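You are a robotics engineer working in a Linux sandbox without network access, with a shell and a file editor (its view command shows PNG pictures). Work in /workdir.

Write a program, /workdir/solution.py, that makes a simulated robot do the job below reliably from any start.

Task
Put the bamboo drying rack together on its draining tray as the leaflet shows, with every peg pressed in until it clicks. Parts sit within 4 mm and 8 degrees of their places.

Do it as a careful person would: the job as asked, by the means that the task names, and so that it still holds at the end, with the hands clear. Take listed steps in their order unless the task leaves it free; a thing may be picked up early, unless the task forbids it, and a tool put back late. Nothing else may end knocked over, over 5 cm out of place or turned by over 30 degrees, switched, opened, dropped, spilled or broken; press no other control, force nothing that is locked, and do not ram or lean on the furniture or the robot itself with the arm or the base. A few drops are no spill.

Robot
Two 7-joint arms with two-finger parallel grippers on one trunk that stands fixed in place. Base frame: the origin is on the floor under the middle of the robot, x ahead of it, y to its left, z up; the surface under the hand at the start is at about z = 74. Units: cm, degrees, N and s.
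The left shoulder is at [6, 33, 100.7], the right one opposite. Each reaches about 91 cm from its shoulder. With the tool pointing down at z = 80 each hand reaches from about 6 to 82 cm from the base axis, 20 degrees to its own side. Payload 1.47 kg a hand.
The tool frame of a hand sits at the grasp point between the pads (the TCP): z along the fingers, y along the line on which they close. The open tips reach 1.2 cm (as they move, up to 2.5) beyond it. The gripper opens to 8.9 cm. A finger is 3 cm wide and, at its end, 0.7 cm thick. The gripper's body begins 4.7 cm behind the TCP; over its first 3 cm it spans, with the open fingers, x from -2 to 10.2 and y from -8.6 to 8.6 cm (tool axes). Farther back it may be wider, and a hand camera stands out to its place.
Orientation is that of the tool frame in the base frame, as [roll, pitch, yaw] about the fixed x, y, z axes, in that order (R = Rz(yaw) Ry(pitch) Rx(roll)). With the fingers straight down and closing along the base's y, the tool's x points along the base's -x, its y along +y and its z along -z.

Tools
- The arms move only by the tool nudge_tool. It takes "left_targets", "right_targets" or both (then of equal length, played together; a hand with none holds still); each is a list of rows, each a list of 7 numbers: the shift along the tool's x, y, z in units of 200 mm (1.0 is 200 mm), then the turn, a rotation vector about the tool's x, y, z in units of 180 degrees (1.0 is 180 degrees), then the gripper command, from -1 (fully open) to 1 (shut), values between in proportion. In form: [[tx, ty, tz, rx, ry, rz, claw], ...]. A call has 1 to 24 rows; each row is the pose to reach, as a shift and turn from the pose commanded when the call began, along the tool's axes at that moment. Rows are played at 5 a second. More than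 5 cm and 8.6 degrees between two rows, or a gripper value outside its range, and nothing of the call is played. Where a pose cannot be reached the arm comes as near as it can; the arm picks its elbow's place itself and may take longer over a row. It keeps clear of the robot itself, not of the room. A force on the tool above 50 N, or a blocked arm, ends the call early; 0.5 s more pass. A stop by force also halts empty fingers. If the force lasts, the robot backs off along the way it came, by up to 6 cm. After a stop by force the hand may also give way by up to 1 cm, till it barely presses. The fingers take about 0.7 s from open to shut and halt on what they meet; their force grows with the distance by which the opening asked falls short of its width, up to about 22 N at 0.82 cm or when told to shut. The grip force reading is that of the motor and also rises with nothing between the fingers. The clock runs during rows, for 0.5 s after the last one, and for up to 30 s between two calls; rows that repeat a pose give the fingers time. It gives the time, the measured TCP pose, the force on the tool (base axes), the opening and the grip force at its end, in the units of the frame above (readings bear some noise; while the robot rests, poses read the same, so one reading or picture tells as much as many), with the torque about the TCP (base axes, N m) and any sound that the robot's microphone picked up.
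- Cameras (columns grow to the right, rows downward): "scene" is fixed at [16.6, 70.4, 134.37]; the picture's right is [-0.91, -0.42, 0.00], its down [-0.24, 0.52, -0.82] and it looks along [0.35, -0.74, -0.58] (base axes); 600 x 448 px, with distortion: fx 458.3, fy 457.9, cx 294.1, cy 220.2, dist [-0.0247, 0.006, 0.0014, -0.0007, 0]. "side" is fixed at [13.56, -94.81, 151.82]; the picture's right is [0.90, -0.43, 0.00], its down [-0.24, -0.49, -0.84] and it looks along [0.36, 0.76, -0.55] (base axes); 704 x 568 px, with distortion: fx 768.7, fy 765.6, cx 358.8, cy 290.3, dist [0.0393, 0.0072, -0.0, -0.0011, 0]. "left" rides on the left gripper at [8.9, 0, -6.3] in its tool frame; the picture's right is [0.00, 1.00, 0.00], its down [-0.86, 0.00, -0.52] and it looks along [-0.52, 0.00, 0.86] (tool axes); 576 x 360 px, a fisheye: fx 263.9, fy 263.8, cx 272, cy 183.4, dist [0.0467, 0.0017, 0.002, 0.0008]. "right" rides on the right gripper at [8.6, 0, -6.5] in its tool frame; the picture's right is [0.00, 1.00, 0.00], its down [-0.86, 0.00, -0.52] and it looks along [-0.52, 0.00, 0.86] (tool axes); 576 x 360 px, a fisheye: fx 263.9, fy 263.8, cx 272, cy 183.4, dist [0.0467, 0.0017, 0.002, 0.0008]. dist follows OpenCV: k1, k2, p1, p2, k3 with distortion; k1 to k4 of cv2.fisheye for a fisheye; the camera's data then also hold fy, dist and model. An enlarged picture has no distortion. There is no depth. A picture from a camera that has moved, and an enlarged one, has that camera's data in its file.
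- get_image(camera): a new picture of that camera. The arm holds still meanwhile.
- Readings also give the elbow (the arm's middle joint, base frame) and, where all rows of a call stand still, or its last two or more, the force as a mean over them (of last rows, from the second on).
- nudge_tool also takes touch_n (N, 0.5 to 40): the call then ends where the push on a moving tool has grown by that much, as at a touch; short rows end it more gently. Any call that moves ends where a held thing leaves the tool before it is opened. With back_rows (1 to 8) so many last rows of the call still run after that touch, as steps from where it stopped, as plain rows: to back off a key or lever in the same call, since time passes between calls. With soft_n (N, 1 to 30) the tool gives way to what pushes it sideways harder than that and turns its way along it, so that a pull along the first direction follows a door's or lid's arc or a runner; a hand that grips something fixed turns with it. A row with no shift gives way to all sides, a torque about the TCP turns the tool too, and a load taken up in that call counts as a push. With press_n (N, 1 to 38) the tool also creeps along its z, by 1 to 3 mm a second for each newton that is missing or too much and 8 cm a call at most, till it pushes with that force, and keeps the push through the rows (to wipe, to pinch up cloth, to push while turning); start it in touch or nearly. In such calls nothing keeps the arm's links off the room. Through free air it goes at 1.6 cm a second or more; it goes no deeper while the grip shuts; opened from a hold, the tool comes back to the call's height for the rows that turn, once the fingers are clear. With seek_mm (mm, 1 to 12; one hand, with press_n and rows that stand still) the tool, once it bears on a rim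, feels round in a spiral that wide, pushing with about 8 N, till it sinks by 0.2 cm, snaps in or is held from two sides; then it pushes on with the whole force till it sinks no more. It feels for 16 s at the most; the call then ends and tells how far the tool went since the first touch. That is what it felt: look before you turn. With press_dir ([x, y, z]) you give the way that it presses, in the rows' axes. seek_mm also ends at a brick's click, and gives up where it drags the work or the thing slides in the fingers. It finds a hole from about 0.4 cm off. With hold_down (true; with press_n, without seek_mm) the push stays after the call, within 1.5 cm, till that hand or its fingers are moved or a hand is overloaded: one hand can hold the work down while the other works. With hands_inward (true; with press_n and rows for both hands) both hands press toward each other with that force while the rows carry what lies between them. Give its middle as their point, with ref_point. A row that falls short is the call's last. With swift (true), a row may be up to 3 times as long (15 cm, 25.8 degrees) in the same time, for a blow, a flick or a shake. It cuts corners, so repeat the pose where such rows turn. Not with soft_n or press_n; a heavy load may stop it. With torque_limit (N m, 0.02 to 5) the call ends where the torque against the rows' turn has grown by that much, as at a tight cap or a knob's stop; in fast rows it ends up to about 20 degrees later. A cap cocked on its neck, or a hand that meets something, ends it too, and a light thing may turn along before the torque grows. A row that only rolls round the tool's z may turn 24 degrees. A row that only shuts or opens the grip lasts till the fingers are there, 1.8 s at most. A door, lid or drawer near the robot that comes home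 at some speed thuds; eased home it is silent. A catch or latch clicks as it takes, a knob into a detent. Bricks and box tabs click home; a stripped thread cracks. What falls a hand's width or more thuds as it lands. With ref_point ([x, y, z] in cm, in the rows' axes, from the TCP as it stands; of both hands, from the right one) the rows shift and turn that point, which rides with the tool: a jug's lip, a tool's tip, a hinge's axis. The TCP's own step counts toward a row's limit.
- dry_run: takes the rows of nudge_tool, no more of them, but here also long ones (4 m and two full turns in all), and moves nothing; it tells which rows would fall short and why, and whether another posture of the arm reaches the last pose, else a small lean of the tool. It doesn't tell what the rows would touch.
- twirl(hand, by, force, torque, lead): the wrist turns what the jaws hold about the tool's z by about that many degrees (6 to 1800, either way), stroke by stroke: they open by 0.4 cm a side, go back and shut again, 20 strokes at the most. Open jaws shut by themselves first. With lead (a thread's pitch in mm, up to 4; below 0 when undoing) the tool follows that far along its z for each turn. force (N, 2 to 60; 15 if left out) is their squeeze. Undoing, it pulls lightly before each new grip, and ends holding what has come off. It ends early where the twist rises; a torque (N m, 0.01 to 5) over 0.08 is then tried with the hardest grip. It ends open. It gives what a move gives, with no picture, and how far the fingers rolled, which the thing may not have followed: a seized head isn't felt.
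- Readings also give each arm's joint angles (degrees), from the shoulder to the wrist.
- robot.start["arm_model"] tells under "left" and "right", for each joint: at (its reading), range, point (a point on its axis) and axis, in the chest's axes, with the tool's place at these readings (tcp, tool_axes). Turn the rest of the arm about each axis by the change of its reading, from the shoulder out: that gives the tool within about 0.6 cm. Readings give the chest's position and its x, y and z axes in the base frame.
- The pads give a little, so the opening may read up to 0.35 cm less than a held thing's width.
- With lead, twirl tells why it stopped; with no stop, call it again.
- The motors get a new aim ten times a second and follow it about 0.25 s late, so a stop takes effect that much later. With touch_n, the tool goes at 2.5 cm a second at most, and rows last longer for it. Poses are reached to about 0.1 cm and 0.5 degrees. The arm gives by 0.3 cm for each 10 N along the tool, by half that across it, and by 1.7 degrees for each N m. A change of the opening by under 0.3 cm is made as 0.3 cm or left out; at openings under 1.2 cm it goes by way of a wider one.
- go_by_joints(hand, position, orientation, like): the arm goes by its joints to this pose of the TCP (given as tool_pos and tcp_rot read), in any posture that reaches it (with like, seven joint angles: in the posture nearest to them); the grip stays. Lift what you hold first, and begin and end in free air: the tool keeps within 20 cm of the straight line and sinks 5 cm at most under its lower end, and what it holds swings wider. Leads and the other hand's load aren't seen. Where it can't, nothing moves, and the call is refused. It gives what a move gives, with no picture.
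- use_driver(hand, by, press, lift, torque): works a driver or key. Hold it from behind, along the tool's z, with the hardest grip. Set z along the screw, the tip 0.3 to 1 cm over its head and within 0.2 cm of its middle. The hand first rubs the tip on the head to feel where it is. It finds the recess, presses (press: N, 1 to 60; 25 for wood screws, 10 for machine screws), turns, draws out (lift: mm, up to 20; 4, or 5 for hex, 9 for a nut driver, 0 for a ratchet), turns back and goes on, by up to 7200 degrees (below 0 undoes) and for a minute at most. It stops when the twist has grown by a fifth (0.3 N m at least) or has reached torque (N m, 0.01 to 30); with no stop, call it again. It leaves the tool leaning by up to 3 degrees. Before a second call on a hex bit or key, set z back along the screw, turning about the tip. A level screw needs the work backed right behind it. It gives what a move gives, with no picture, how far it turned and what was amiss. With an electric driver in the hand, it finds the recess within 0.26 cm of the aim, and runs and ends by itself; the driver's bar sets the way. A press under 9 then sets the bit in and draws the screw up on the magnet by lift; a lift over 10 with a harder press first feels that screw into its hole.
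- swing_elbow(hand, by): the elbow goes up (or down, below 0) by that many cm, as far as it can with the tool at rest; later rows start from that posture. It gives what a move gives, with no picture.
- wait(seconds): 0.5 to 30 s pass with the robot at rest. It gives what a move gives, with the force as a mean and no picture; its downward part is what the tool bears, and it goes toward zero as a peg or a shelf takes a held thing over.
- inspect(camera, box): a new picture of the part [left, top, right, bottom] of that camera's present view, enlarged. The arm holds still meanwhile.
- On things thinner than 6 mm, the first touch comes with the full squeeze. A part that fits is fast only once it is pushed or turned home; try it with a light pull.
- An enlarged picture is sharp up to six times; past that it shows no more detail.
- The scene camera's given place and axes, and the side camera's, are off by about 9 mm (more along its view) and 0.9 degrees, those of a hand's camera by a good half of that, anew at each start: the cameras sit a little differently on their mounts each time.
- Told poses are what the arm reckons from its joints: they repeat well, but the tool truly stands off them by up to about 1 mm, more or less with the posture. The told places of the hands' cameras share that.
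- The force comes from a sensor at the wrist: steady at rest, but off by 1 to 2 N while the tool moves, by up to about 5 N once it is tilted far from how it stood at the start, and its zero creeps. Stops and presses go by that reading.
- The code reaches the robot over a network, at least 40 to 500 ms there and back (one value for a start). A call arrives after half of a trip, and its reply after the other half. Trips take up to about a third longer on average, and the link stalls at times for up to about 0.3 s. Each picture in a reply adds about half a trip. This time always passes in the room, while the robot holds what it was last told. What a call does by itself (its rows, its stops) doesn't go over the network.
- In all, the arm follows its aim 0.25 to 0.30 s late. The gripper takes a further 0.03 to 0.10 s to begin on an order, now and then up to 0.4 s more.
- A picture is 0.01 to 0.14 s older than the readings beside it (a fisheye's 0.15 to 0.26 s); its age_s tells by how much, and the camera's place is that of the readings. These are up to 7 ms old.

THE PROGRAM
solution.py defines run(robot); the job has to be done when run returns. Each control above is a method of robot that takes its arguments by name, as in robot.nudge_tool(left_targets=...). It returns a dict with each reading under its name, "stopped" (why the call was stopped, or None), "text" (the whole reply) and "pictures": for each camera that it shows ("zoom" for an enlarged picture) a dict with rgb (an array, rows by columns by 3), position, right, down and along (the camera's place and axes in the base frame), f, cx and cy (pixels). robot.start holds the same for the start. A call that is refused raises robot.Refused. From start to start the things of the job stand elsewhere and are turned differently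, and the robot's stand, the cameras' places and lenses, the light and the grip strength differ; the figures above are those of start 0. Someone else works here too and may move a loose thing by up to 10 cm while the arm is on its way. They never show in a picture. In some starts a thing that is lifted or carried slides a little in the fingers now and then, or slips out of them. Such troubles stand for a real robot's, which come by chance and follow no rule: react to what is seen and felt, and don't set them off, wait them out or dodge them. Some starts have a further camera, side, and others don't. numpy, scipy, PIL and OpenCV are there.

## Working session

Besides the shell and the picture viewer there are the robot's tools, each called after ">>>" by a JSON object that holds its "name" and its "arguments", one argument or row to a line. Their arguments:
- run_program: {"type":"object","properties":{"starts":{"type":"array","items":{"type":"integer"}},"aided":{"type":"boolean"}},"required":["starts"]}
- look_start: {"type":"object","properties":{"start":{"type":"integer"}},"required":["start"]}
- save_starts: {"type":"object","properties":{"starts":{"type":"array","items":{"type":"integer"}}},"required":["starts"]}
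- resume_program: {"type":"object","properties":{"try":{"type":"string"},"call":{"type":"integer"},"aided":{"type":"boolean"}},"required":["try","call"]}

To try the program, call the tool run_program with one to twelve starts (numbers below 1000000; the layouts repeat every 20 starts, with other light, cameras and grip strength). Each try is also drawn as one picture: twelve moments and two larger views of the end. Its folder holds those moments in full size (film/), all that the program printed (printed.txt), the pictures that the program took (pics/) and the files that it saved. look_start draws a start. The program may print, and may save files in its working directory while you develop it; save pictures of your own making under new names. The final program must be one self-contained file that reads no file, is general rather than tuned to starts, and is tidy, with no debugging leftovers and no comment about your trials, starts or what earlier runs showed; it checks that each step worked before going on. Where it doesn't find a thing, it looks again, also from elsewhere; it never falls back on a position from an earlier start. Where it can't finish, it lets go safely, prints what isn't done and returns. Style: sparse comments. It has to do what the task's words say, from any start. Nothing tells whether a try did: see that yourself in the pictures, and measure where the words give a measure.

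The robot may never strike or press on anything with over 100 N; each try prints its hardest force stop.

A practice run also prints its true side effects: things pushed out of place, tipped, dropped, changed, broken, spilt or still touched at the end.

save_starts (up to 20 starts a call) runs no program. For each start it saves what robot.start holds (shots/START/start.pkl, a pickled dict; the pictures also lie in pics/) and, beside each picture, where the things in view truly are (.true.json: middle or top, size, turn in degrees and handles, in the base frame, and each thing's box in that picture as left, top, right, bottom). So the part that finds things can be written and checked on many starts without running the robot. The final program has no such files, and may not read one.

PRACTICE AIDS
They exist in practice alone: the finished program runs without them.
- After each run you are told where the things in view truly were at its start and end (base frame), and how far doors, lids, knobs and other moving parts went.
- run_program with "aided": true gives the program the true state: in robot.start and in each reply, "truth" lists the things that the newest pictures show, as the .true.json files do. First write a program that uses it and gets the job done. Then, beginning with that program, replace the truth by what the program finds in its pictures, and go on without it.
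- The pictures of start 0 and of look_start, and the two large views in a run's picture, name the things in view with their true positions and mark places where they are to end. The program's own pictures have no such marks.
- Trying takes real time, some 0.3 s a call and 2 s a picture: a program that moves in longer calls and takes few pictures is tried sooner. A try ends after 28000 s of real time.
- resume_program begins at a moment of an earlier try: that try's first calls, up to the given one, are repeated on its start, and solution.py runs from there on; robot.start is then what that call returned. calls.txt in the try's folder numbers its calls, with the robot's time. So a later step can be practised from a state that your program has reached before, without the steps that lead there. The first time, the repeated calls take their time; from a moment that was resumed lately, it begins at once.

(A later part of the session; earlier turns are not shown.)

```bash
cd /workdir && cat dev/e_plan.py
```

```text
# ---------------------------------------------------------------- planning

def distance_to(points, pose, boxes):
    """The least distance, up to 3 cm, from the points to the boxes; below 0 if one is inside."""
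    local = apply(inv(pose), points)
    local = local[((local > boxes[:, 0].min(0) - 3) & (local < boxes[:, 1].max(0) + 3)).all(1)]
    least = 3.0
    for lo, hi in boxes:
        d = np.maximum(lo - local, local - hi)
        d = d[d.max(1) < least]
        if len(d):
            least = min(least, (np.linalg.norm(np.maximum(d, 0), axis=1) + np.minimum(d.max(1), 0)).min())
    return least


def lowest(pose, boxes):
    return (boxes * pose[2, :3]).min(1).sum(1).min() + pose[2, 3]


def skins(things, but=None):
    """Points on the things; those of the leaflet stand a little before it."""
    return np.vstack([apply(t.pose, t.shape.skin + 1.5 * UP * (t.shape is LEAFLET)) for t in things if t is not but])


def overlap(a, b):
    points, least = (a.shape.core, 0.3) if a.shape.round else (np.vstack([a.shape.core, a.shape.skin]), -0.2)
    return distance_to(apply(a.pose, points), b.pose, b.shape.boxes) < least


def clearance(points, tool, opening):
    boxes = hand_boxes(opening)
    return min(distance_to(points, tool, boxes), lowest(tool, boxes) - TABLE + 0.2)


def backed_off(tool, by):
    return tool @ frame((0, 0, -by))


def face_turn(shape, face):
    """A thing's faces are counted in quarter turns from its top; this frame has z out of that face."""
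    return frame(rotvec=(0, 90 * face, 0) if shape.round else (90 * face, 0, 0))


class Grasp:
    """The tool's pose in a thing's frame, with the face that the hand comes from."""

    def __init__(self, tool, face, width, cost=0.0):
        self.tool, self.face, self.width, self.cost = tool, face, width, cost


LEANS = (0, 10, 20, 28, 35, -10)  # above 0 the camera's side goes up
PEG_GRIP = 3.2  # how far the fingertips reach down a peg or the cup


@functools.cache
def grasps_of(shape, face):
    turn = face_turn(shape, face)
    _, hy, hz = np.abs(turn[:3, :3].T @ shape.size) / 2
    grasps = []
    for lean in LEANS:
        slant = np.sin(np.radians(lean))
        if shape.round and face != 1:
            spots = [((-1.2 * slant, 0, hz - PEG_GRIP), 0, 0)]
        else:
            z = max(0.3 - hz, -1.0) + 1.55 * abs(slant)
            if shape.round:
                along = [2.1 if shape is PEG else 0]
            elif face % 2:
                along = [4.4, -4.4, 6.5, -6.5]
            else:
                along = [k * x for x in (0, 1.5, 3, 5, 7, 9) for k in {1, -1 if x else 1} if x < 4 or shape is RAIL]
            spots = [((x, 0, z), heading, (x / 4) ** 2) for x in along for heading in (0, 180)]
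        for tips, heading, cost in spots:
            tool = turn @ flat(*tips, heading) @ frame(rotvec=(0, lean, 0)) @ DOWN_TOOL
            cost += (lean / 22) ** 2 + (lean < 0) * (lean / 12) ** 2
            grasps.append(Grasp(backed_off(tool, tip_reach(2 * hy)), face, 2 * hy, cost))
    return sorted(grasps, key=lambda grasp: grasp.cost)


def spins(pose, step=12):
    return [(pose @ flat(0, 0, 0, yaw), 0) for yaw in range(0, 360, step)]


def rolled(poses, axis, step, count):
    """The poses, also rolled a little about an axis, at a cost."""
    return [(pose @ frame(rotvec=np.multiply(axis, k * step)), cost + (3 * k / count) ** 2)
            for pose, cost in poses for k in range(-count, count + 1)]


def pick_poses(thing, face):
    """Poses that the hand may take the thing to have: the closing fingers square it."""
    if not thing.shape.round:
        return rolled([(thing.pose, 0)], (1, 0, 0), *((2, 2) if thing.shape is SHELF else (4, 3)))
    if face == 1:
        return rolled([(facing(thing.pose, thing.place + 1e3 * UP), 0)], UP, 6, 3)
    return spins(thing.pose)


def place_poses(shape, goal):
    """Poses that are as good as the goal, or nearly."""
    if shape.round:
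        return spins(goal)
    return rolled(spins(goal, shape.period), (1, 0, 0), 2.5 if shape is RAIL else 1.5, 2)


def strain(arm, tools):
    """How awkward these poses are for the arm; infinite where it can't take them."""
    spare, twist = np.array([arm.reach(tool) for tool in tools]).T
    spare, twist = spare.min(), np.abs(twist).max()
    if spare < 0.3 or twist > 164:
        return np.inf
    x, y, _ = tools[0][:3, 3]
    across = -arm.sign * y - 0.5 * (x - 35)
    excess = [(5 - spare) / 1.8, (1.2 - spare) * 5, (twist - 70) / 60, (twist - 152) / 3, across / 5]
    return np.sum(np.maximum(excess, 0) ** 2)


class Hold:
    """A hand on a thing that has this pose, and how far the fingers may open there."""

    def __init__(self, arm, grasp, pose, opening, cost):
        self.arm, self.grasp, self.pose, self.opening, self.cost = arm, grasp, pose, opening, cost

    @property
    def tool(self):
        return self.pose @ self.grasp.tool


def best_hold(arm, grasp, poses, points, limit=60):
    """The cheapest hold, below the limit, on a thing at one of these poses."""
    ranked = []
    for pose, cost in poses:
        tool = pose @ grasp.tool
        ranked.append((cost + strain(arm, [tool, raised(tool, 6), backed_off(tool, 7)]), len(ranked), pose))
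    best = None
    for cost, _, pose in sorted(ranked):
        if cost >= limit:
            break
        tool = pose @ grasp.tool
        for spread, penalty in ((1.5, 0), (0.8, 0.7)):
            opening = grasp.width + spread
            # A rolled hand stays higher, so that its lower finger clears the table.
            rise = max(0, TABLE + 0.25 - lowest(tool, finger_boxes(opening)))
            room = min(clearance(points, backed_off(raised(tool, rise), back), opening) for back in (0, 3))
            total = cost + penalty + 4 * rise + 8 * max(0, 0.45 - room)
            if room > 0.08 and rise < 0.6 and total < limit:
                best, limit = Hold(arm, grasp, raised(pose, rise), opening, total), total
            if room > 0.4:
                break
    return best


def plan_pick(arms, thing, goals, things, limit):
    """The best hold to take the thing by: one that serves at a goal too, or else one to hand it over from."""
    points, best = skins(things, thing), None
    for face in range(3 if thing.shape.round else 4):
        poses = pick_poses(thing, face)
        tilt = min(angle_between((pose @ face_turn(thing.shape, face))[:3, 2], UP) for pose, cost in poses if not cost)
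        for grasp, arm in itertools.product(grasps_of(thing.shape, face), arms if tilt < 60 else ()):
            cost = grasp.cost + (tilt / 25) ** 2 + 5 * min(face, 4 - face) + thing.failures[arm]
            pick = cost < limit and best_hold(arm, grasp, poses, points, limit - cost)
            if pick and face == 0:
                place = best_hold(arm, grasp, goals, points, limit - cost - pick.cost)
                pick, cost = (pick, cost + place.cost) if place else (None, cost)
            if pick:
                pick.cost = limit = pick.cost + cost
                best = pick
    return best


def plan_poke(arms, point, points):
    """The best tool pose that has the tips of the shut fingers at the point, with its arm."""
    holds = []
    for arm, lean in itertools.product(arms, LEANS[:4]):
        tool = backed_off(frame(rotvec=(0, lean, 0)) @ DOWN_TOOL, tip_reach(0))
        poses = [(pose, (lean / 12) ** 2) for pose, _ in spins(frame(point))]
        holds.append(best_hold(arm, Grasp(tool, 0, 0), poses, points))
    if not any(holds):
        raise Trouble("no hand reaches there")
    return min(filter(None, holds), key=lambda hold: hold.cost)


def plan_handover(giver, taker, face, goals, things, spot):
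    """Where the giver is to hold its load over the spot, and the other hand's hold on that face of it."""
    thing, best, limit = giver.load, None, 80
    points, hand = skins(things, thing), Hand(giver.width)
    for grasp in grasps_of(thing.shape, face):
        if grasp.cost >= limit:
            break
        place = face or best_hold(taker, grasp, goals, points)
        base = grasp.cost + (0 if face else place.cost if place else 30)
        opening = grasp.width + 2
        for offset, _ in spins(thing.offset, 90 if thing.shape.round else 360):
            giving = inv(offset)
            room = min(distance_to(apply(giving, hand.skin), backed_off(grasp.tool, back), hand_boxes(opening))
                       for back in (0, 3))
            for yaw in (0, 25, -25, 50, -50) if room > 0.1 else ():
                # The hands form a V, each leaning to its own side.
                a, b = giving[:3, 2], grasp.tool[:3, 2]
                turn = Rotation.align_vectors([-UP, (0, -giver.sign, 0)], unit([a + b, a - b]))[0]
                pose = flat(*spot, TABLE + 5, yaw) @ frame(rotvec=turn.as_rotvec(degrees=True))
                cost = base + 3 * max(0, 1.2 - room) + (yaw / 40) ** 2 + sum(
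                    strain(arm, [pose @ tool, backed_off(pose @ tool, 8)]) for arm, tool in ((giver, giving), (taker, grasp.tool)))
                if cost >= limit:
                    continue
                while min(distance_to(points, pose, thing.shape.boxes), clearance(points, pose @ giving, OPEN),
                          clearance(points, pose @ grasp.tool, OPEN)) < 1.5:
                    pose, cost = raised(pose, 1), cost + 0.1
                if cost < limit:
                    best, limit = (pose @ giving, Hold(taker, grasp, pose, opening, cost)), cost
    return best


# ---------------------------------------------------------------- the scene

KIT = {RAIL: 2, SLAT: 4, SHELF: 1, PEG: 8, CUP: 1}
PEG_FOOT = TABLE + 0.9  # where the pegs stand in their block
NONE = (0, 1)  # no span to try along an axis
SLACK = (0.01, 0.01, 0.15, 0.06, 0.06, 0.01)  # how far a camera may stand off its reckoned pose
NEAR = 32  # how far from the camera things are followed
# How a part may have slid in the fingers: spans to try and the freedom of the fit. A peg is seen too nearly end on.
BAR_SLIDES = [([(10, 0.2)] + [NONE] * 5, (0.3, 0.08, 0.01, 0.2, 0.3, 0.2)),
              ([(1.5, 0.15), NONE, (1.5, 0.1), NONE, (20, 2), NONE], (0.3, 0.08, 0.3, 0.2, 3, 0.2))]
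SLIDES = {RAIL: BAR_SLIDES, SLAT: BAR_SLIDES, SHELF: BAR_SLIDES, PEG: [],
          CUP: [([NONE, NONE, (1.5, 0.1), NONE, NONE, NONE], (0.08, 0.08, 0.3, 0.2, 0.2, 0.2))]}


class Slot:
    """A place in the rack, in the tray's frame, with how deep the part goes in and the slots that it rests on."""

    def __init__(self, name, shape, pose, depth, bearers=()):
        self.name, self.shape, self.pose, self.depth, self.bearers = name, shape, pose, depth, bearers
        self.thing = None
        self.tries = 0


def leaflet_slots():
    """The slots in the order of the leaflet."""
    rails = [Slot(f"{name} rail", RAIL, flat(0, y, FLOOR + 1.6), 1.15) for name, y in (("far", RAIL_Y), ("near", -RAIL_Y))]
    slats = [Slot(f"slat {i + 1}", SLAT, flat(x, 0, FLOOR + 2.8, 90), 1.4, rails) for i, x in enumerate(NOTCH_X)]
    shelf = Slot("cup shelf", SHELF, flat(SHELF_X, 0, FLOOR + 2.6, 90), 1.4, rails)
    pegs = [Slot(f"{name} peg of {slat.name}", PEG, flat(x, y, FLOOR + 3.8 - TENON + PEG.size[2] / 2), TENON, [slat])
            for slat, x in zip(slats, NOTCH_X) for name, y in (("far", HOLE_X), ("near", -HOLE_X))]
    cup = Slot("cup", CUP, flat(SHELF_X, 0, FLOOR + CUP.size[2] / 2), 3.4, [shelf])
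    return rails + slats + [shelf] + pegs + [cup]


def levelled(pose, like):
    """The pose's place and heading on the table, with the height and tilt of the other pose."""
    out = frame(rotvec=UP * rotvec_of(pose @ inv(like))) @ like
    out[:3, 3] = *pose[:2, 3], like[2, 3]
    return out


def laid_flat(shape, pose):
    """The pose brought exactly to rest on the table, if it nearly is."""
    pose = facing(pose, pose[:3, 3] + 1e3 * UP) if shape.round else pose
    k = np.abs(pose[2, :3]).argmax()
    turn = swing(pose[:3, k] * np.sign(pose[2, k]), UP)
    z = TABLE + shape.size[k] / 2
    if np.linalg.norm(turn) > 5 or abs(pose[2, 3] - z) > 0.3:
        return pose
    out = frame(rotvec=turn) @ pose
    out[:3, 3] = *pose[:2, 3], z
    return out


def turnabouts(thing):
    """The other ways in which a part could lie and have much the same outline."""
    shape = thing.shape
    if shape.round:
        return [thing.pose @ face_turn(shape, 2)] * bool(abs(thing.pose[2, 2]) < 0.95)
    poses = [thing.pose @ flat(0, 0, 0, yaw) @ face_turn(shape, face)
             for yaw in range(0, shape.period, 180) for face in range(4)]
    return [raised(pose, lowest(thing.pose, shape.boxes) - lowest(pose, shape.boxes)) for pose in poses[1:]]


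class Scene:
    """What is known about the things on the table."""

    def __init__(self):
        self.tray = None
        self.obstacles = {}
        self.parts = []
        self.homes = []  # shapes and poses of the parts as they were first found
        self.leads = {}  # by shape: where a part went missing
        self.slots = leaflet_slots()

    def note(self, *args):
        pass

    @property
    def things(self):
        return [self.tray, *self.obstacles.values(), *self.parts]

    @property
    def seated(self):
        return [slot.thing for slot in self.slots if slot.thing]

    @property
    def loose(self):
        return [thing for thing in self.parts if thing.offset is None and thing not in self.seated]

    def next_slot(self):
        """The first empty slot that has its bearers, with nothing built over it, and is not given up."""
        covered = [bearer for slot in self.slots if slot.thing for bearer in slot.bearers]
        ready = (slot for slot in self.slots if not slot.thing and slot not in covered and slot.tries < 7)
        return next((slot for slot in ready if all(bearer.thing for bearer in slot.bearers)), None)

    def lacking(self, shape):
        return KIT[shape] - sum(thing.shape is shape for thing in self.parts)

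    def lose(self, thing):
        self.note('lose', thing.shape.name, thing.place)
        self.parts.remove(thing)
        self.leads[thing.shape] = thing.place

    def trial(self, views, thing, pose, sigma, axes=np.eye(3), reaches=(5, 3, 2, 1.5)):
        """Fits the thing from this pose on: the pictures' support for it, and the pose."""
        trial, others = Thing(thing.shape, pose), [t for t in self.things if t is not thing]
        fit(views, [trial], others, sigma, axes, reaches)
        share, count = support(views, trial, others)
        return share * min(1, count / 25), trial.pose

    def slid(self, views, thing, spans, axes=np.eye(3), origin=None):
        trial = Thing(thing.shape, thing.pose)
        slide_in(views, trial, [t for t in self.things if t is not thing], spans, axes, origin)
        return trial.pose

    # -------- finding

    def right_way_up(self, views, thing, share):
        """Turns the thing about if the pictures bear that out better."""
        trials = [self.trial(views, thing, pose, RESTING) for pose in turnabouts(thing)]
        best, pose = max(trials, key=lambda pair: pair[0], default=(0, None))
        self.note('turnabout', thing.shape.name, share, best)
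        if best > share + 0.03:
            thing.pose = laid_flat(thing.shape, pose)

    def plausible(self, thing):
        """Whether the thing rests on something, before the leaflet, and takes no other part's room."""
        leaflet, boxes = self.obstacles[LEAFLET], thing.shape.boxes
        foot = lowest(thing.pose, boxes)
        rests = foot < PEG_FOOT + 0.3 or distance_to(skins(self.things, leaflet), thing.pose, boxes) < 0.8
        hidden_away = foot < TABLE - 0.7 or apply(inv(leaflet.pose), thing.place)[2] < 0
        return rests and not hidden_away and not any(overlap(thing, other) for other in self.parts)

    def adopt(self, views, shape, poses, sigma, least):
        """Adds the best of these poses that the pictures bear out, as long as such parts are lacking."""
        trials = [Thing(shape, pose) for pose in poses]
        while self.lacking(shape):
            shares = {}
            for trial in trials:
                share, pose = self.trial(views, trial, trial.pose, sigma, reaches=(5, 3, 2, 1.5))
                trial.pose = levelled(pose, trial.pose) if sigma is RESTING else laid_flat(shape, pose)
                if share > least and self.plausible(trial):
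                    shares[trial] = share
            if not shares:
                return
            best = max(shares, key=shares.get)
            self.right_way_up(views, best, shares[best])
            self.parts.append(best)
            trials.remove(best)
            self.note('found', shape.name, best.pose, shares[best])

    def find_upright(self, views, shape, area):
        poses = search_upright(views, shape, area, PEG_FOOT if shape is PEG else TABLE, 2 * self.lacking(shape) + 4,
                               self.things)
        self.adopt(views, shape, poses, RESTING, 0.6 if shape.round else 0.78)

    def find_fallen(self, views, shape, area):
        in_place = [self.goal(slot) for slot in self.slots if slot.shape is shape and not slot.thing]
        self.adopt(views, shape, in_place + search_fallen(views, shape, area, 8, self.things), LOOSE, 0.68)

    def find_tray(self, views, area):
        """Looks for the tray, with whatever sits in it; tells whether it was found."""
        for pose in search_upright(views, TRAY, area, TABLE, 3):
            tray = Thing(TRAY, flat(*pose[:3, 3], yaw_of(pose) % 180 - 180))
            rack = [tray] + [Thing(slot.shape, tray.pose @ slot.pose) for slot in self.slots if slot.thing]
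            fit(views, rack, sigma=(1, 1, 1, 2, 2, 5), reaches=(8, 6, 4, 3, 2))
            share, count = support(views, tray, rack)
            self.note('tray', tray.pose, share, count)
            if share > 0.75 and count > 80:
                self.tray = Thing(TRAY, flat(*tray.place[:2], TABLE, yaw_of(tray.pose)))
                self.anchor()
                return True
        return False

    def find_leaflet(self, views):
        x, y, _ = self.tray.place
        leaflet = Thing(LEAFLET, flat(x + 21, y + 3, TABLE + 0.55, -90) @ frame(rotvec=(60, 0, 0)))
        slide_in(views, leaflet, [], [(9, 0.6), (18, 2), NONE, NONE, NONE, (12, 2)], margin=0.7)
        fit(views, [leaflet], reaches=(8, 6, 4, 3, 2))
        self.obstacles[LEAFLET] = leaflet

    def locate_block(self):
        """The block lies under the pegs, in two rows of four."""
        spots = np.array([t.place[:2] for t in self.loose if t.shape is PEG and t.pose[2, 2] > 0.95])
        if len(spots) == KIT[PEG]:
            x, y = np.linalg.svd(spots - spots.mean(0))[2][0]
            self.obstacles[BLOCK] = Thing(BLOCK, flat(*spots.mean(0), TABLE, np.degrees(np.arctan2(y, x))))

    # -------- following

    def anchor(self):
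        self.tray.pose = flat(*self.tray.place[:2], TABLE, yaw_of(self.tray.pose))
        for slot in self.slots:
            if slot.thing:
                slot.thing.pose = self.tray.pose @ slot.pose

    def track_rack(self, views):
        """Fits the tray and all that sits in it as one; tells whether it is still there."""
        self.anchor()
        rack, before = [self.tray, *self.seated], self.tray.pose
        if sum(support(views, thing, self.things)[1] for thing in rack) < 80:
            return TRAY not in self.leads
        errors = [(view.slack, SLACK, [view]) for view in views]
        for x, y in ((0, 0), (1, 1), (1, -1), (-1, 1), (-1, -1)):
            self.tray.pose = shifted(before, (0.3 * x, 0.3 * y, 0))
            self.anchor()
            fit(views, rack, self.things, (0.2, 0.2, 0.01, 0.02, 0.02, 0.3), reaches=(8, 5, 3, 2, 1.5), errors=errors)
            shares, counts = np.array([support(views, thing, self.things) for thing in rack]).T
            self.note('observe', Thing(TRAY, before), self.tray, shares @ counts / max(counts.sum(), 1), int(counts.sum()), views[-1].slack[2, 3].round(2))
            found = shares @ counts > 0.57 * counts.sum()
            # A glance from the side tells that the rack is there, but not well where.
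            if found and min(np.linalg.norm((view.tool - before)[:2, 3]) for view in views) < 15:
                return True
            for view in views:
                view.slack[:] = np.eye(4)
            if found:
                break
        self.tray.pose = before
        self.anchor()
        return found

    def track(self, views, thing):
        """Fits a loose part; gives the pictures' support for it, or None if they don't show enough of it."""
        if support(views, thing, self.things)[1] < 25:
            return None
        sigma = (0.3, 0.3, 0.03, 0.05, 0.05, 1.5)
        share, pose = self.trial(views, thing, thing.pose, sigma)
        if share < 0.75:
            spans = [(1.2, 0.15), (1.2, 0.15), NONE, NONE, NONE, (4, 1)]
            other, second = self.trial(views, thing, self.slid(views, thing, spans), sigma)
            if other > share + 0.1:
                share, pose = other, second
        self.note('observe', thing, Thing(thing.shape, pose), share, support(views, thing, self.things)[1])
        if share < (0.35 if thing.shape.round else 0.55):
            self.lose(thing)
        else:
            thing.pose = levelled(pose, thing.pose)
        return share

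    def track_load(self, view, arm):
        """Finds how the part lies in the fingers; gives the picture's support for that."""
        thing, axes = arm.load, arm.pose[:3, :3]
        share, pose = self.trial([view], thing, thing.pose, (0.08, 0.08, 0.01, 0.2, 0.3, 0.2), axes)
        self.note('held', thing, Thing(thing.shape, pose), share, axes)
        axes, pads = thing.pose[:3, :3], apply(arm.pose, UP)
        for spans, sigma in SLIDES[thing.shape] if share < 0.9 else ():
            other, second = self.trial([view], thing, self.slid([view], thing, spans, axes, pads), sigma, axes)
            self.note('held', thing, Thing(thing.shape, second), other, axes, 'loose')
            if other > max(0.6, share + 0.1):
                share, pose = other, second
        thing.pose, thing.offset = pose, inv(arm.pose) @ pose
        return share

    def goal(self, slot, view=None):
        """Where the slot's part is to go; a hole is taken from its bearer as this view shows it."""
        pose = self.tray.pose @ slot.pose
        if view and slot.shape.round:
            bearer = slot.bearers[0].thing
            share, seen = self.trial([view], bearer, bearer.pose, (0.1, 0.1, 0.01, 0.02, 0.02, 0.4))
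            self.note('observe', bearer, Thing(bearer.shape, seen), share, 0)
            if share > 0.6:
                pose = seen @ inv(bearer.pose) @ pose
        return flat(*pose[:2, 3], TABLE + slot.pose[2, 3], yaw_of(pose))

    def seat(self, slot, thing):
        slot.thing = thing
        self.anchor()

    def verify(self, views, slot, thing):
        """Puts the part down as seated in the slot if the pictures show that; else it stays loose."""
        place = thing.pose = self.tray.pose @ slot.pose
        axes, sigma = place[:3, :3], (0.2, 0.2, 0.3, 0.3, 1, 0.5)
        share, pose = self.trial(views, thing, place, sigma, axes)
        if share < 0.85:
            spans = [(0.6, 0.2), (0.6, 0.2), (1.4, 0.2), NONE, NONE if thing.shape.round else (7, 1), NONE]
            other, second = self.trial(views, thing, self.slid(views, thing, spans, axes), sigma, axes)
            if other > share + 0.08:
                share, pose = other, second
        bearings = np.array([(-1, 0, 0), (1, 0, 0)]) * 0.35 * thing.shape.size
        off = apply(pose, bearings) - apply(place, bearings)
        self.note('verify', slot.name, share, off.ravel())
        if share < (0.35 if thing.shape.round else 0.55):
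            self.lose(thing)
        elif off[:, 2].max() > 0.25 or np.abs(off[:, :2]).max() > 0.4:
            thing.pose = pose
        else:
            self.seat(slot, thing)
```

```bash
cd /workdir && cat dev/f_job.py
```

```text
# ---------------------------------------------------------------- the job

# Where to feel for a hole, in the tool's axes; along the pads a peg's place is less certain than across them.
HOPS = sorted((np.array([i + j % 2 / 2, 0.87 * j]) * 0.22 for i in range(-5, 6) for j in range(-3, 4)),
              key=lambda hop: np.hypot(hop[0] / 1.6, hop[1]))[:41]


def around(place, reach):
    return [(c - reach, c + reach) for c in place[:2]]


class Job:
    def __init__(self, robot):
        self.robot = robot
        self.arms = [Arm(robot, "left"), Arm(robot, "right")]
        self.scene = Scene()
        self.busy = None

    def use(self, arm):
        if self.busy not in (None, arm):
            self.busy.park()
        self.busy = arm

    def other(self, arm):
        return self.arms[arm is self.arms[0]]

    def check_load(self, arm):
        if arm.load and arm.width < 0.6:
            self.scene.lose(arm.load)
            arm.load = None
            raise Trouble("the part slipped out")

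    def travel(self, arm, goal):
        """Goes to the goal, only as high as is needed to clear everything on the way."""
        load = arm.load
        points = skins(self.scene.things, load)
        boxes = hand_boxes(arm.width if load else arm.opening)
        level = max(goal[2, 3], arm.aim[2, 3] if load else TABLE + 15)
        for z in np.arange(level, level + 20, 1.5):
            goals = [at_height(arm.aim, max(z, arm.aim[2, 3])), at_height(goal, z), goal]
            steps = [step for step in arm.route(goals[:2], 2.0) if step[2, 3] > z - 0.01]
            if all(distance_to(points, step, boxes) > 1.2
                   and not (load and distance_to(points, step @ load.offset, load.shape.boxes) < 1.2) for step in steps):
                break
        goals = [g for g, before in zip(goals, [arm.aim] + goals) if max(gap(g, before)) > 0.01] or [goal]
        arrived = arm.move(*goals, stride=2.5 if load else 4.0)
        self.check_load(arm)
        if not arrived:
            raise Trouble("the arm did not get there")

    # -------- looking

    def look_from(self, arm, eye, target, heading):
        self.use(arm)
        arm.move(arm.looking(eye, target, heading))
        return arm.look()

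    def first_sight(self, arm):
        """A view that shows the tray, before it is known how this hand's camera sits on its mount."""
        for x, y, heading in ((46, 14, 25), (54, 4, 60), (50, -4, 25), (52, 22, 90)):
            arm.camera.gains = None
            view = self.look_from(arm, (x, y * arm.sign, TABLE + 35), (x + 10, (y - 4) * arm.sign, TABLE),
                                  heading * arm.sign)
            if self.scene.find_tray([view], ((40, 86), (-24, 24))):
                return view
        raise Trouble("the tray is not to be seen")

    def calibrate(self, arm):
        """Looks at the tray from all sides and learns from it how the camera sits on the hand."""
        views = [self.first_sight(arm)]
        tray = self.scene.tray
        for eye, target, heading in (((-4, 3, 34), (-4, 15, 0), 95), ((2, 10, 32), (-2, 10, 0), 165),
                                     ((-6, 29, 32), (-4, 11, 0), 255)):
            fit_mount(views, tray)
            eye, target = tray.place + np.array([eye, target]) * (1, arm.sign, 1)
            views.append(self.look_from(arm, eye, target, heading * arm.sign))
        fit_mount(views, tray)
        return views

    def survey(self):
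        scene = self.scene
        for arm in self.arms:
            arm.park()
        right, left = (self.calibrate(arm) for arm in self.arms[::-1])
        scene.find_leaflet(left + right)
        x, y, _ = scene.tray.place
        sides = [(left, ((x - 30, x + 26), (y - 20, y + 42))), (right, ((x - 30, x + 26), (y - 42, y + 20)))]
        for shape in (PEG, CUP, SHELF, RAIL, SLAT):
            for views, area in sides[::-1] if shape.round else sides:
                if scene.lacking(shape):
                    scene.find_upright(views, shape, area)
            if scene.lacking(shape):
                scene.leads[shape] = scene.tray.place
        scene.homes = [Thing(thing.shape, thing.pose) for thing in scene.parts]
        scene.locate_block()

    def observe(self, arm, earlier=()):
        """Takes a picture and brings the things near the hand up to date."""
        scene, view = self.scene, arm.look()
        self.check_load(arm)
        views = [*earlier, view]
        if np.linalg.norm(scene.tray.place - view.eye) < NEAR:
            if scene.track_rack(views):
                scene.leads.pop(TRAY, None)
            else:
                scene.leads[TRAY] = scene.tray.place
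        for thing in scene.loose:
            thing.share = scene.track(views, thing) if np.linalg.norm(thing.place - view.eye) < NEAR else None
        if arm.load:
            arm.load.share = scene.track_load(view, arm)
        return view

    def views_of(self, target):
        """Views of the target from several sides, all by one hand."""
        target = np.array([*target[:2], TABLE])
        arm = min(self.arms, key=lambda a: np.linalg.norm(a.shoulder - target) - 6 * (a is self.busy))
        points, views = skins(self.scene.things), []
        back = unit((arm.shoulder - target) * (1, 1, 0))
        for heading in np.degrees(np.arctan2(back[1], back[0])) + np.array([0, 110, -110, 55, -55]):
            side = flat(0, 0, 0, heading)[:3, 0]
            tools = [arm.looking(target + 25 * UP - 7 * side + pull * back, target + 7 * side, heading)
                     for pull in range(0, 25, 5)]
            tools = [tool for tool in tools if strain(arm, [tool]) < 5 and clearance(points, tool, OPEN) > 2.5]
            if tools and len(views) < 4:
                self.use(arm)
                arm.opening = OPEN
                with contextlib.suppress(Trouble):
                    self.travel(arm, tools[0])
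                views.append(self.observe(arm, views))
        return views

    def seek(self, shape, target):
        """Looks for what is lacking of this shape near the target; tells whether all of it was found."""
        scene, area, views = self.scene, around(target, 17), self.views_of(target)
        if len(views) < 2:
            return False
        if shape is TRAY:
            return scene.track_rack(views) or scene.find_tray(views, area)
        scene.find_upright(views, shape, area)
        if scene.lacking(shape):
            scene.find_fallen(views, shape, area)
        return not scene.lacking(shape)

    def recover(self):
        """Looks for the things that are not where they were: there first, then all over the table."""
        scene = self.scene
        for _ in range(len(KIT) + 1):
            if not scene.leads:
                break
            shape = TRAY if TRAY in scene.leads else next(iter(scene.leads))
            elsewhere = [scene.tray.place + (x, y, 0) for x in (-12, 10) for y in (-26, 0, 26)]
            lead = scene.leads[shape]
            targets = [lead] + sorted(elsewhere, key=lambda place: np.linalg.norm(place - lead))
            if not any(self.seek(shape, target) for target in targets) and shape is TRAY:
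                raise Trouble("the tray is not to be seen")
            scene.leads.pop(shape, None)
        scene.locate_block()

    # -------- taking and leaving

    def miss(self, thing, why):
        if thing.offset is None:
            self.scene.lose(thing)
        raise Trouble(why)

    def take(self, thing, hold):
        """Closes the hand on the part, after a near look at it."""
        scene, arm, before = self.scene, hold.arm, thing.pose
        arm.opening = OPEN
        self.travel(arm, backed_off(hold.tool, 8))
        view = self.observe(arm)
        if thing.offset is not None:
            share, thing.pose = scene.trial([view], thing, before, (0.3, 0.3, 0.3, 1, 1, 1), reaches=(12, 8, 5, 3, 2, 1.5))
            scene.note('observe', Thing(thing.shape, before), thing, share, 0)
        elif thing.shape is PEG and thing.share and thing in scene.parts:
            scene.right_way_up([view], thing, thing.share)
        distance, angle = gap(thing.pose, before)
        if thing not in scene.parts or distance > 1 or angle > 8:
            raise Trouble("the part is not where it was")
        tool = thing.pose @ inv(before) @ hold.tool
        arm.opening = hold.opening
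        # Beside a lying peg the fingertips feel their way down to what it lies on.
        deeper = 0.8 * (thing.shape is PEG and hold.grasp.face == 1 and thing.offset is None)
        if arm.feel(backed_off(tool, 4), raised(tool, -deeper), force=6, stride=0.5):
            if gap(arm.pose, tool)[0] > max(0.3, deeper + 0.1):
                self.miss(thing, "the fingers met something")
            if deeper:
                thing.pose = raised(thing.pose, arm.pose[2, 3] - tool[2, 3] + 0.3)
                arm.move(raised(arm.aim, 0.15))
        arm.grip(0)
        if abs(arm.width - hold.grasp.width) > 0.4:
            arm.grip(hold.opening)
            self.miss(thing, "the fingers did not close on the part")
        # The pads centre the part and square it; along them it stays where it was.
        offset = inv(hold.grasp.tool)
        offset[[0, 2], 3] = apply(inv(arm.pose), thing.place)[[0, 2]]
        return offset

    def pick(self, thing, hold):
        arm = hold.arm
        self.use(arm)
        thing.failures[arm] += 3
        thing.offset, arm.load = self.take(thing, hold), thing
        thing.origin = thing.pose
        self.observe(arm)
        if not thing.shape.round and (thing.share < 0.5 or gap(thing.pose, thing.origin)[0] > 1.5):
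            self.release(arm, hold.opening)
            self.miss(thing, "the part is not in the fingers as it should be")
        thing.failures[arm] -= 3

    def release(self, arm, opening, back=8):
        thing, arm.load = arm.load, None
        arm.grip(opening)
        arm.move(backed_off(arm.aim, 4), stride=2)
        arm.opening = OPEN
        arm.move(backed_off(arm.aim, back - 4), stride=1.5)
        thing.offset = None

    def hand_over(self, giver, face, goals):
        """Passes the part to the other hand, which takes it from that face."""
        scene, taker, thing = self.scene, self.other(giver), giver.load
        x, y, _ = scene.tray.place
        plan = plan_handover(giver, taker, face, goals, scene.things, (x - 16, y / 2))
        if plan is None:
            raise Trouble("the part can't be handed over")
        tool, hold = plan
        variant = inv(tool @ thing.offset) @ hold.pose
        self.travel(giver, tool)
        self.observe(giver)
        thing.pose = hold.pose = thing.pose @ variant
        scene.obstacles[Hand] = Thing(Hand(giver.width), giver.pose)
        try:
            offset = self.take(thing, hold)
        except Trouble:
            taker.grip(hold.opening)
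            taker.move(backed_off(taker.aim, 8))
            taker.park()
            raise
        finally:
            del scene.obstacles[Hand]
        self.release(giver, giver.width + 2)
        giver.park()
        thing.offset, taker.load, self.busy = offset, thing, taker
        self.observe(taker)
        return taker

    def turn_up(self, arm, face, goals):
        """Passes a part that is held from that face from hand to hand; gives the arm that holds it from the top."""
        thing = arm.load
        if face == 0:
            return arm
        if face == 2:
            return self.hand_over(self.hand_over(arm, 1, goals), 0, goals)
        arm = self.hand_over(arm, 0, goals)
        if thing.shape is CUP:  # which end is the open one shows only when it stands upright
            self.travel(arm, raised(swung(thing.pose, UP, thing.place), 3) @ inv(thing.offset))
            self.observe(arm)
            if thing.share < 0.5:
                thing.offset = thing.offset @ face_turn(CUP, 2)
                return self.turn_up(arm, 2, goals)
        return arm

    def hold_at(self, arm, poses):
        """The best way for the loaded hand to bring its part to one of these poses."""
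        grasp = Grasp(inv(arm.load.offset), 0, arm.width + 0.1)
        return best_hold(arm, grasp, poses, skins(self.scene.things, arm.load))

    def set_down(self, arm):
        """Puts the part where one like it lay, or else lowers it where it is."""
        scene, thing = self.scene, arm.load
        spots = [Thing(thing.shape, thing.origin)] + [home for home in scene.homes if home.shape is thing.shape]
        free = [spot.pose for spot in spots if not any(overlap(spot, t) for t in scene.things if t is not thing)]
        hold = self.hold_at(arm, [variant for pose in free for variant in place_poses(thing.shape, pose)])
        tool = raised(arm.aim, TABLE - lowest(thing.pose, thing.shape.boxes))
        if hold:
            self.travel(arm, raised(hold.tool, 2.5))
            tool = hold.tool
        arm.feel(raised(tool, -0.3), force=4, stride=0.3)
        self.check_load(arm)
        self.release(arm, hold.opening if hold else arm.width + 1)
        thing.pose = laid_flat(thing.shape, thing.pose)
        self.observe(arm)

    # -------- seating

    def seat_bar(self, arm, tool, depth):
        """Lowers a bar into its place, rubbing it to and fro where it lands on an edge."""
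        axis, last, part = 0, np.inf, tool @ arm.load.offset
        for span, leeway in ((0.4, 0.12), (0.4, 0.12), (0.45, 0.27), (0.6, 0.27), (0.6, 0.27), (None, 0.27)):
            touched = arm.feel(raised(tool, -0.5), force=5, stride=0.15)
            self.check_load(arm)
            short = arm.pose[2, 3] - tool[2, 3]
            self.scene.note('short', short, touched)
            if short < leeway or short > depth + 0.5 or span is None:
                return short < leeway
            axis, last = int(short > 0.6) if short < last - 0.15 else 1 - axis, short
            sweep = span * np.sin(np.linspace(0, 2 * np.pi, 21))
            arm.play([shifted(tool, step * part[:3, axis] + (short - 0.3) * UP) for step in sweep], touch_n=15)

    def seat_cup(self, arm, tool, depth):
        for last in (False, True):
            arm.feel(at_height(arm.aim, tool[2, 3] - 0.6), force=4, stride=0.4)
            self.check_load(arm)
            self.scene.note('short', arm.pose[2, 3] - tool[2, 3])
            inside = arm.pose[2, 3] - tool[2, 3] < depth - 1.2
            if inside or last:
                return inside
            arm.feel_round()

    def press(self, arm, spot, limit):
        """Presses down till a peg clicks or stands firm against this force; tells whether it bore the push."""
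        top, bears = arm.pose[2, 3], True
        for _ in range(16):
            # Under load the arm sags sideways, which would cant the peg; a held peg shows where its hole is.
            aside = spot[:2, 3] - arm.pose[:2, 3]
            if arm.load:
                aside += np.clip(arm.push[:2] / 12 - aside, -0.3, 0.3)
            before, down = arm.pose[2, 3], 0.45 if np.linalg.norm(aside) < 0.25 else 0.15
            arm.play([shifted(arm.aim, [*aside, -down])] * 2)
            self.check_load(arm)
            sunk = top - arm.pose[2, 3]
            bears = sunk < 0.45 or arm.push[2] > 2.5
            firm = arm.push[2] > limit and before - arm.pose[2, 3] < 0.2 * down
            if arm.clicked or firm or not bears or sunk > TENON + 0.3:
                break
        self.scene.note('pressed', arm.clicked, top - arm.pose[2, 3], arm.push, arm.pose[:2, 3] - spot[:2, 3])
        arm.move(arm.pose)
        return bears

    def seat_peg(self, arm, tool, depth):
        """Touches down here and there till the peg finds its hole, and presses it in; tells whether it is in."""
        arm.clicked, arm.idle_force = False, arm.force
        axes, rim = flat(0, 0, 0, yaw_of(tool))[:3, :2], None
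        for hop in HOPS:  # dragged over the wood, the peg would pivot between the pads
            spot = shifted(tool, axes @ hop)
            if rim:
                clear = max(rim, tool[2, 3] + depth) + 0.45
                arm.move(at_height(arm.aim, clear), at_height(spot, clear), stride=0.5)
            touched = arm.feel(raised(spot, -0.5), force=3.5, stride=0.25)
            self.check_load(arm)
            level = arm.pose[2, 3]
            self.scene.note('short', level - tool[2, 3], hop, (arm.pose[:3, 3] - tool[:3, 3]) @ axes)
            if touched and (rim is None or 0.06 < rim - level < 0.6) and self.press(arm, spot, 11):
                for _ in range(2):
                    if not arm.clicked and level - arm.pose[2, 3] > 0.14:
                        self.press(arm, tool, 15)
                self.scene.note('ended', (arm.pose[:3, 3] - tool[:3, 3]) @ axes, arm.push @ axes, yaw_of(tool))
                if arm.clicked or level - arm.pose[2, 3] > 0.2:
                    return True
            rim = max(rim or level, level)
        return False

    def press_top(self, arm, peg, slot):
        """Presses a peg that stands in its hole home with the shut fingertips."""
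        top = apply(peg.pose, UP * PEG.size[2] / 2)
        hold = plan_poke([arm] if arm else self.arms, top, skins(self.scene.things, peg))
        arm, upright = hold.arm, shifted(hold.tool, self.scene.goal(slot)[:3, 3] - top)
        self.use(arm)
        arm.grip(0)
        self.travel(arm, raised(hold.tool, 3))
        arm.clicked, arm.idle_force = False, arm.force
        if arm.feel(raised(hold.tool, -1), force=3.5, stride=0.25):
            self.press(arm, upright, 30)
        arm.move(raised(arm.aim, 2.5))
        arm.opening = OPEN
        arm.move(backed_off(arm.aim, 3), stride=1)
        if not arm.clicked:
            self.miss(peg, "the peg did not click")

    def place(self, arm, slot):
        scene, thing = self.scene, arm.load
        hover = slot.depth + (7 if thing.shape is RAIL else 2)
        seat = {PEG: self.seat_peg, CUP: self.seat_cup}.get(thing.shape, self.seat_bar)
        for _ in range(4):
            goal = scene.goal(slot)
            hold = self.hold_at(arm, place_poses(thing.shape, goal))
            if hold is None:
                raise Trouble("this hand can't bring the part to its place")
            self.travel(arm, raised(hold.tool, hover))
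            view = self.observe(arm)
            if TRAY in scene.leads:
                raise Trouble("the tray is not where it was")
            tool = scene.goal(slot, view) @ inv(goal) @ hold.pose @ inv(thing.offset)
            distance, angle = gap(tool, hold.tool)
            if distance > 1 or angle > 4:
                continue
            arm.move(raised(tool, slot.depth + 0.8), stride=2)
            if seat(arm, tool, slot.depth):
                break
            arm.move(at_height(arm.pose, tool[2, 3] + slot.depth + 1.5), stride=1)
        else:
            raise Trouble("the part does not go in")
        self.release(arm, hold.opening, 12 if thing.shape is RAIL else 8)
        if thing.shape is PEG:
            if not arm.clicked:
                thing.pose = raised(goal, 0.4)
                self.press_top(arm, thing, slot)
            return scene.seat(slot, thing)
        view = arm.look()
        scene.track_rack([view])
        scene.verify([view], slot, thing)
        if not slot.thing:
            raise Trouble("the part does not sit right")

    def draw_nearer(self, shelf):
        """Hooks the shut fingers into the hole of a shelf that lies too far out, and draws it toward the robot."""
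        hold = plan_poke(self.arms, shelf.place, skins(self.scene.things, shelf))
        arm, before = hold.arm, shelf.place
        self.use(arm)
        arm.opening = OPEN
        self.travel(arm, backed_off(hold.tool, 8))
        self.observe(arm)
        if not shelf.share or shelf not in self.scene.parts:
            raise Trouble("the shelf is not where it was")
        tool = shifted(hold.tool, shelf.place - before)
        pull = unit((arm.shoulder - shelf.place) * (1, 1, 0))
        arm.grip(0)
        if arm.feel(backed_off(tool, 3), tool, force=6, stride=0.5):
            raise Trouble("the fingers met something")
        arm.feel(shifted(tool, 6 * pull), force=8, stride=0.5)
        shelf.pose = shifted(shelf.pose, arm.pose[:3, 3] - tool[:3, 3] - 0.5 * pull)
        shelf.pose[2, 3] = before[2]
        arm.move(backed_off(shifted(arm.aim, -0.3 * pull), 4), stride=1)
        arm.opening = OPEN
        arm.move(backed_off(arm.aim, 4), stride=1.5)
        self.observe(arm)

    def choose(self, slot, goals):
        """The part that is best taken for the slot, and the hold on it; one that lies in the slot comes first."""
        scene, best = self.scene, None
        parts = [thing for thing in scene.loose if thing.shape is slot.shape]
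        blocking = [thing for thing in parts if overlap(thing, Thing(slot.shape, goals[0][0]))]
        for thing in sorted(blocking or parts, key=lambda thing: -thing.pose[2, 2]):
            hold = plan_pick(self.arms, thing, goals, scene.things, best[1].cost if best else 60)
            best = (thing, hold) if hold else best
        if best is None:
            scene.leads[slot.shape] = scene.tray.place
            for thing in blocking or parts:
                scene.lose(thing)
            raise Trouble("no part for it can be reached")
        return best

    def fill(self, slot):
        self.recover()
        goal = self.scene.goal(slot)
        goals = place_poses(slot.shape, goal)
        for thing in self.scene.loose if slot.shape is PEG else ():
            if thing.shape is PEG and gap(thing.pose, goal)[0] < 1.2 and thing.pose[2, 2] > 0.96:
                self.press_top(None, thing, slot)
                return self.scene.seat(slot, thing)
        for thing in self.scene.loose if slot.shape is SHELF else ():
            far = min(np.linalg.norm((arm.shoulder - thing.place)[:2]) for arm in self.arms) > 70
            if thing.shape is SHELF and far and not plan_pick(self.arms, thing, goals, self.scene.things, 8):
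                self.draw_nearer(thing)
                self.recover()
        thing, hold = self.choose(slot, goals)
        self.pick(thing, hold)
        self.place(self.turn_up(hold.arm, hold.grasp.face, goals), slot)

    def withdraw(self):
        """After a step that failed: the hand is emptied and drawn back."""
        arm = self.busy
        for _ in range(2):
            with contextlib.suppress(Trouble):
                if arm.load:
                    self.set_down(arm)
        if arm.load:
            self.release(arm, arm.width + 1)
        height = arm.aim[2, 3] - TABLE
        if height < 14:
            arm.move(backed_off(arm.aim, min(6, 14 - height)), stride=2)

    def check_rack(self):
        """Looks the rack over; a part that does not sit in its place counts as loose or lost again."""
        views = self.views_of(self.scene.tray.place)
        for slot in self.scene.slots:
            thing, slot.thing = slot.thing, None
            if thing:
                self.scene.verify(views, slot, thing)

    def assemble(self):
        while slot := self.scene.next_slot():
            slot.tries += 1
            try:
                self.fill(slot)
            except Trouble:
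                self.withdraw()
            if not self.scene.next_slot():
                self.check_rack()


def run(robot):
    job = Job(robot)
    try:
        job.survey()
        job.assemble()
    except (Trouble, robot.Refused) as trouble:
        print("Stopped:", trouble)
    finally:
        with contextlib.suppress(Trouble):
            job.withdraw()
            job.use(None)
    undone = [slot.name for slot in job.scene.slots if not slot.thing]
    print("Not done: " + ", ".join(undone) if undone else "The rack is assembled.")
```

```bash
cd /workdir && cat dev/z_debug.py tmp/ed.py tmp/miss.py tmp/cupexp.py tmp/brief.py tmp/h3.py
```

```text
# ======== development logging (not part of the final program)
import pickle, time, traceback
_LOG = []; _LOOKS = []; _JOB = [None]; _TRUTH = [None]; _EVENTS = []
def _r(v, n=2): return np.round(np.asarray(v, float), n).tolist()
def _e(T): return _r(np.r_[T[:3, 3], rotvec_of(T)])
def say(*a): _LOG.append(' '.join(map(str, a)))
class _Robot:
    def __init__(self, robot): self.r = robot; self.start = robot.start; self.Refused = robot.Refused; self.n = 0
    def __getattr__(self, name):
        f = getattr(self.r, name)
        def call(**kw):
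            try: reply = f(**kw)
            except self.Refused as e: say('REFUSED', name, e); raise
            self.n += 1
            side = 'left' if 'left_targets' in kw or kw.get('hand') == 'left' else 'right'
            if name == 'get_image':
                _TRUTH[0] = reply.get('truth')
                if reply.get('heard'): say('  HEARD', reply['heard'])
            else:
                o = {k: v for k, v in kw.items() if not k.endswith('targets') and k not in ('press_dir', 'like', 'position', 'orientation')}
                keep = [l for l in reply['text'].split('\n') if not l.startswith(('left_', 'right_', 'time', 'chest', 'truth')) and 'joints allow' not in l]
                say(f"  #{self.n} t{reply['time']:.0f} {side[0]} {len(kw.get(side+'_targets', []))}r {o or ''} p{reply[side+'_tool_pos']} F{reply[side+'_ft_force']} w{reply[side+'_width']} g{reply[side+'_grip_force']:.0f} J{_r(reply[side+'_joint angles'],0)}", ' | '.join(keep)[:300])
            return reply
        return call
_NAMES = {RAIL: 'notched rail', SLAT: 'drilled slat', SHELF: 'cup shelf', CUP: 'chopstick cup', PEG: 'bamboo peg'}
def _true(thing):
    T = _TRUTH[0]
    if not T: return ''
    T = T['things'] if isinstance(T, dict) else T
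    c = [t for t in T if t.get('name') == _NAMES.get(thing.shape) and 'centre' in t]
    if not c: return ''
    t = min(c, key=lambda t: np.linalg.norm(np.array(t['centre']) - thing.place))
    return f"TRUE-est{_r(np.array(t['centre']) - thing.place)} tilt{t.get('tilt')}"
_look = Arm.look
def _look2(self):
    v = _look(self); s = _JOB[0].scene
    _LOOKS.append(dict(side=self.side, pic=dict(v.lens), tool=v.tool, width=self.width, error=self.camera.error.copy(), gains=self.camera.gains, n=self.robot.n, truth=_TRUTH[0],
                       things=[(t.shape.name, t.pose.copy(), t in s.seated) for t in s.things if t is not None and t.shape.name != 'hand']))
    say(f'  #{self.robot.n} look {len(_LOOKS)-1}', 'miss', _r(self.pose[:3, 3] - self.aim[:3, 3]))
    return v
Arm.look = _look2
def _note(self, kind, *a):
    if kind in ('observe', 'held'):
        old, new, share, extra = a[:4]
        axes = extra if kind == 'held' else np.eye(3)
        say(f'   {kind} {old.shape.name} at {_r(new.place)} d{_r(np.r_[(new.place-old.place)@axes, rotvec_of(new.pose@inv(old.pose))@axes])} s{share:.2f}' + (f'/{extra}' if kind == 'observe' else ''), *a[4:], _true(new))
    else: say('  ', kind, *[_e(x) if isinstance(x, np.ndarray) and x.shape == (4, 4) else _r(x) if isinstance(x, (float, np.floating, np.ndarray)) else x for x in a])
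Scene.note = _note
def _wrap(name, before=None, after=None):
    f = getattr(Job, name)
    def g(self, *a, **k):
        if before: say(before(self, *a, **k))
        try: out = f(self, *a, **k)
        except Trouble as t:
            if not hasattr(t, 'said'): t.said = 1; say(f'TROUBLE in {name}: {t}'); _EVENTS.append(f'#{self.robot.n} {_SLOT[0]}: {str(t)[4:]}')
            raise
        if after: say(after(self, out))
        return out
    setattr(Job, name, g)
_SLOT = ['']
def _plan(thing, h):
    return f" plan {h.arm.side} {thing.shape.name} {_r(thing.place,1)} face{h.grasp.face} c{h.cost:.1f} tips{_r(apply(h.grasp.tool,(0,0,2.4)),1)} (%.1f %d ln%d) o{h.opening:.1f}" % (*h.arm.reach(h.tool), angle_between(h.tool[:3, 2], -UP))
def _fill(j, s): _SLOT[0] = s.name; return f'== {s.name}'
_wrap('fill', _fill)
_wrap('check_rack', lambda j: '== CHECK'); _wrap('take', lambda j, t, h: _plan(t, h)); _wrap('place'); _wrap('travel'); _wrap('choose'); _wrap('pick'); _wrap('hand_over', lambda j, *a: ' HANDOVER'); _wrap('set_down', lambda j, *a: ' SET DOWN'); _wrap('press_top', lambda j, *a: ' PRESS TOP')
_wrap('seek', lambda j, s, t: f' SEEK {s.name} {_r(t,1)}')
_wrap('survey', None, lambda j, o: 'SURVEY ' + '; '.join(f'{t.shape.name} {_r(t.place[:2])} {yaw_of(t.pose):.0f}' for t in j.scene.things) + ' cams ' + str([(_e(a.camera.error), _r(a.camera.gains)) for a in j.arms]))
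_init = Job.__init__
def _init2(self, robot): _JOB[0] = self; _init(self, robot)
Job.__init__ = _init2
_run = run
def run(robot):
    t0 = time.time()
    try: _run(_Robot(robot))
    except Exception: say(traceback.format_exc()); print(traceback.format_exc()[-400:])
    open('log.txt', 'w').write('\n'.join(_LOG) + '\n')
    for l in _LOOKS: l['pic']['rgb'] = cv2.imencode('.png', np.asarray(l['pic']['rgb']))[1]
    pickle.dump(_LOOKS, open('looks.pkl', 'wb'))
    print(f"real {time.time()-t0:.0f}s", len(_EVENTS), "troubles")

def sub(f,a,b,n=1):
    s=open(f).read(); assert s.count(a)>=1,(f,a); assert n!=1 or s.count(a)==1,(f,a,s.count(a)); open(f,'w').write(s.replace(a,b))
A,B,C,D,E_,F,Z='dev/a_geom.py','dev/b_shapes.py','dev/c_vision.py','dev/d_arm.py','dev/e_plan.py','dev/f_job.py','dev/z_debug.py'

# ---- test: spoil the aim for pegs
_goal = Scene.goal
_rng = np.random.default_rng(5)
_offs = {}
def _goal2(self, slot, view=None):
    T = _goal(self, slot, view)
    if view and slot.shape is PEG:
        i = self.slots.index(slot) - 7
        a = _rng.uniform(0, 6.28); r = (0, 0.3, 0, 0, 0.5, 0, 0, 0.4)[i]
        say('   SPOIL', r, round(np.degrees(a)))
        T = shifted(T, (r * np.cos(a), r * np.sin(a), 0))
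    return T
Scene.goal = _goal2

# ---- test: only the cup, let go at a lean while it is carried
_travel = Job.travel
_drops = [1]
def _travel2(self, arm, goal):
    if arm.load and _drops[0]:
        _drops[0] -= 1
        t = self.scene.tray.place; a = t[1] * 1.7 + t[0]
        up = raised(arm.aim, 9); T = frame(rotvec=36 * np.array([np.cos(a), np.sin(a), 0])) @ DOWN_TOOL @ flat(0, 0, 0, 70); T[:3, 3] = t + (0, -3, 10)
        arm.move(up, raised(T, 5), T); say('FORCED DROP'); arm.grip(7); arm.move(raised(T, 8)); arm.grip(0)
    return _travel(self, arm, goal)
Job.travel = _travel2
_asm = Job.assemble
def _assemble(self):
    sc = self.scene; slot = sc.slots[-1]; slot.bearers = (); sc.slots = [slot]; slot.tries = 4
    _asm(self)
Job.assemble = _assemble
_goal = Scene.goal
Scene.goal = lambda self, slot, view=None: _goal(self, slot)
import sys,re,subprocess
for run in sys.argv[1:]:
    L=subprocess.run(['python','tmp/sum.py',run],capture_output=True,text=True).stdout.strip().split('\n')
    print(L[0], 'clicks', sum(l.count('click') for l in L), 'lines', len(L))
    for l in L[1:]:
        shorts=re.findall(r' (-?\d?\.\d+|-?\d\.\d)(?= |$)',l)
        if 'CHE' in l:
            v=re.findall(r'v([\d.]+)/z(-?[\d.]+)/xy([\d.]+)',l); print('  CHECK',len(v),'min share',min(float(a) for a,b,c in v),'z',min(float(b) for a,b,c in v),max(float(b) for a,b,c in v),'xy',max(float(c) for a,b,c in v), re.findall(r'lose\S*',l))
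        elif re.search(r'!!|SEEK|HAND|SET|PRESS|lose|REFUSED|Trace| no\(',l) or len(shorts)>3: print('  ',l[:420])
exec(open('/workdir/tmp/t30.py').read())
import re
ims=[]
for run in sys.argv[1:]:
    idx=[]; cur=None
    for l in open(f'runs/{run}/log.txt'):
        m=re.search(r' look (\d+)',l)
        if m: cur=int(m.group(1))
        m=re.match(r'\s+held (rail)',l)
        if m and 'loose' not in l: idx.append(cur)
    for i in idx:
        v,S=scene_of(run,i); a=held(v,S); t=a.load; ax=a.pose[:3,:3]
        if t.place[2]<77.5: continue
        R=(12,8,5,3,2,1.5); SG=(0.08,0.12,0.01,0.2,0.3,0.5)
        s0,true=S.trial([v],t,t.pose,SG,ax,R); pads=apply(a.pose,UP); t.pose=true; bx=t.pose[:3,:3]
        spans,sigma=BAR_SLIDES[1]
        d=lambda p:np.r_[((p[:3,3]-true[:3,3])@bx)[[0,2]],(rotvec_of(p@inv(true))@bx)[1]].round(2)
        s2,p2=S.trial([v],t,true,sigma,bx); g=S.slid([v],t,spans,bx,pads); s1,p1=S.trial([v],t,g,sigma,bx)
        print(run[-3:],i,'cam x',apply(inv(true),v.eye).round(1)[[0,2]],round(s0,2),'free',round(s2,2),d(p2),'grid',d(g),round(s1,2),d(p1),flush=True)
        if len(ims)<4: ims.append(crop(draw(v,[t],3),3,(190,0,370,360)))
    _looks.clear()
sheet(ims,4)
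```

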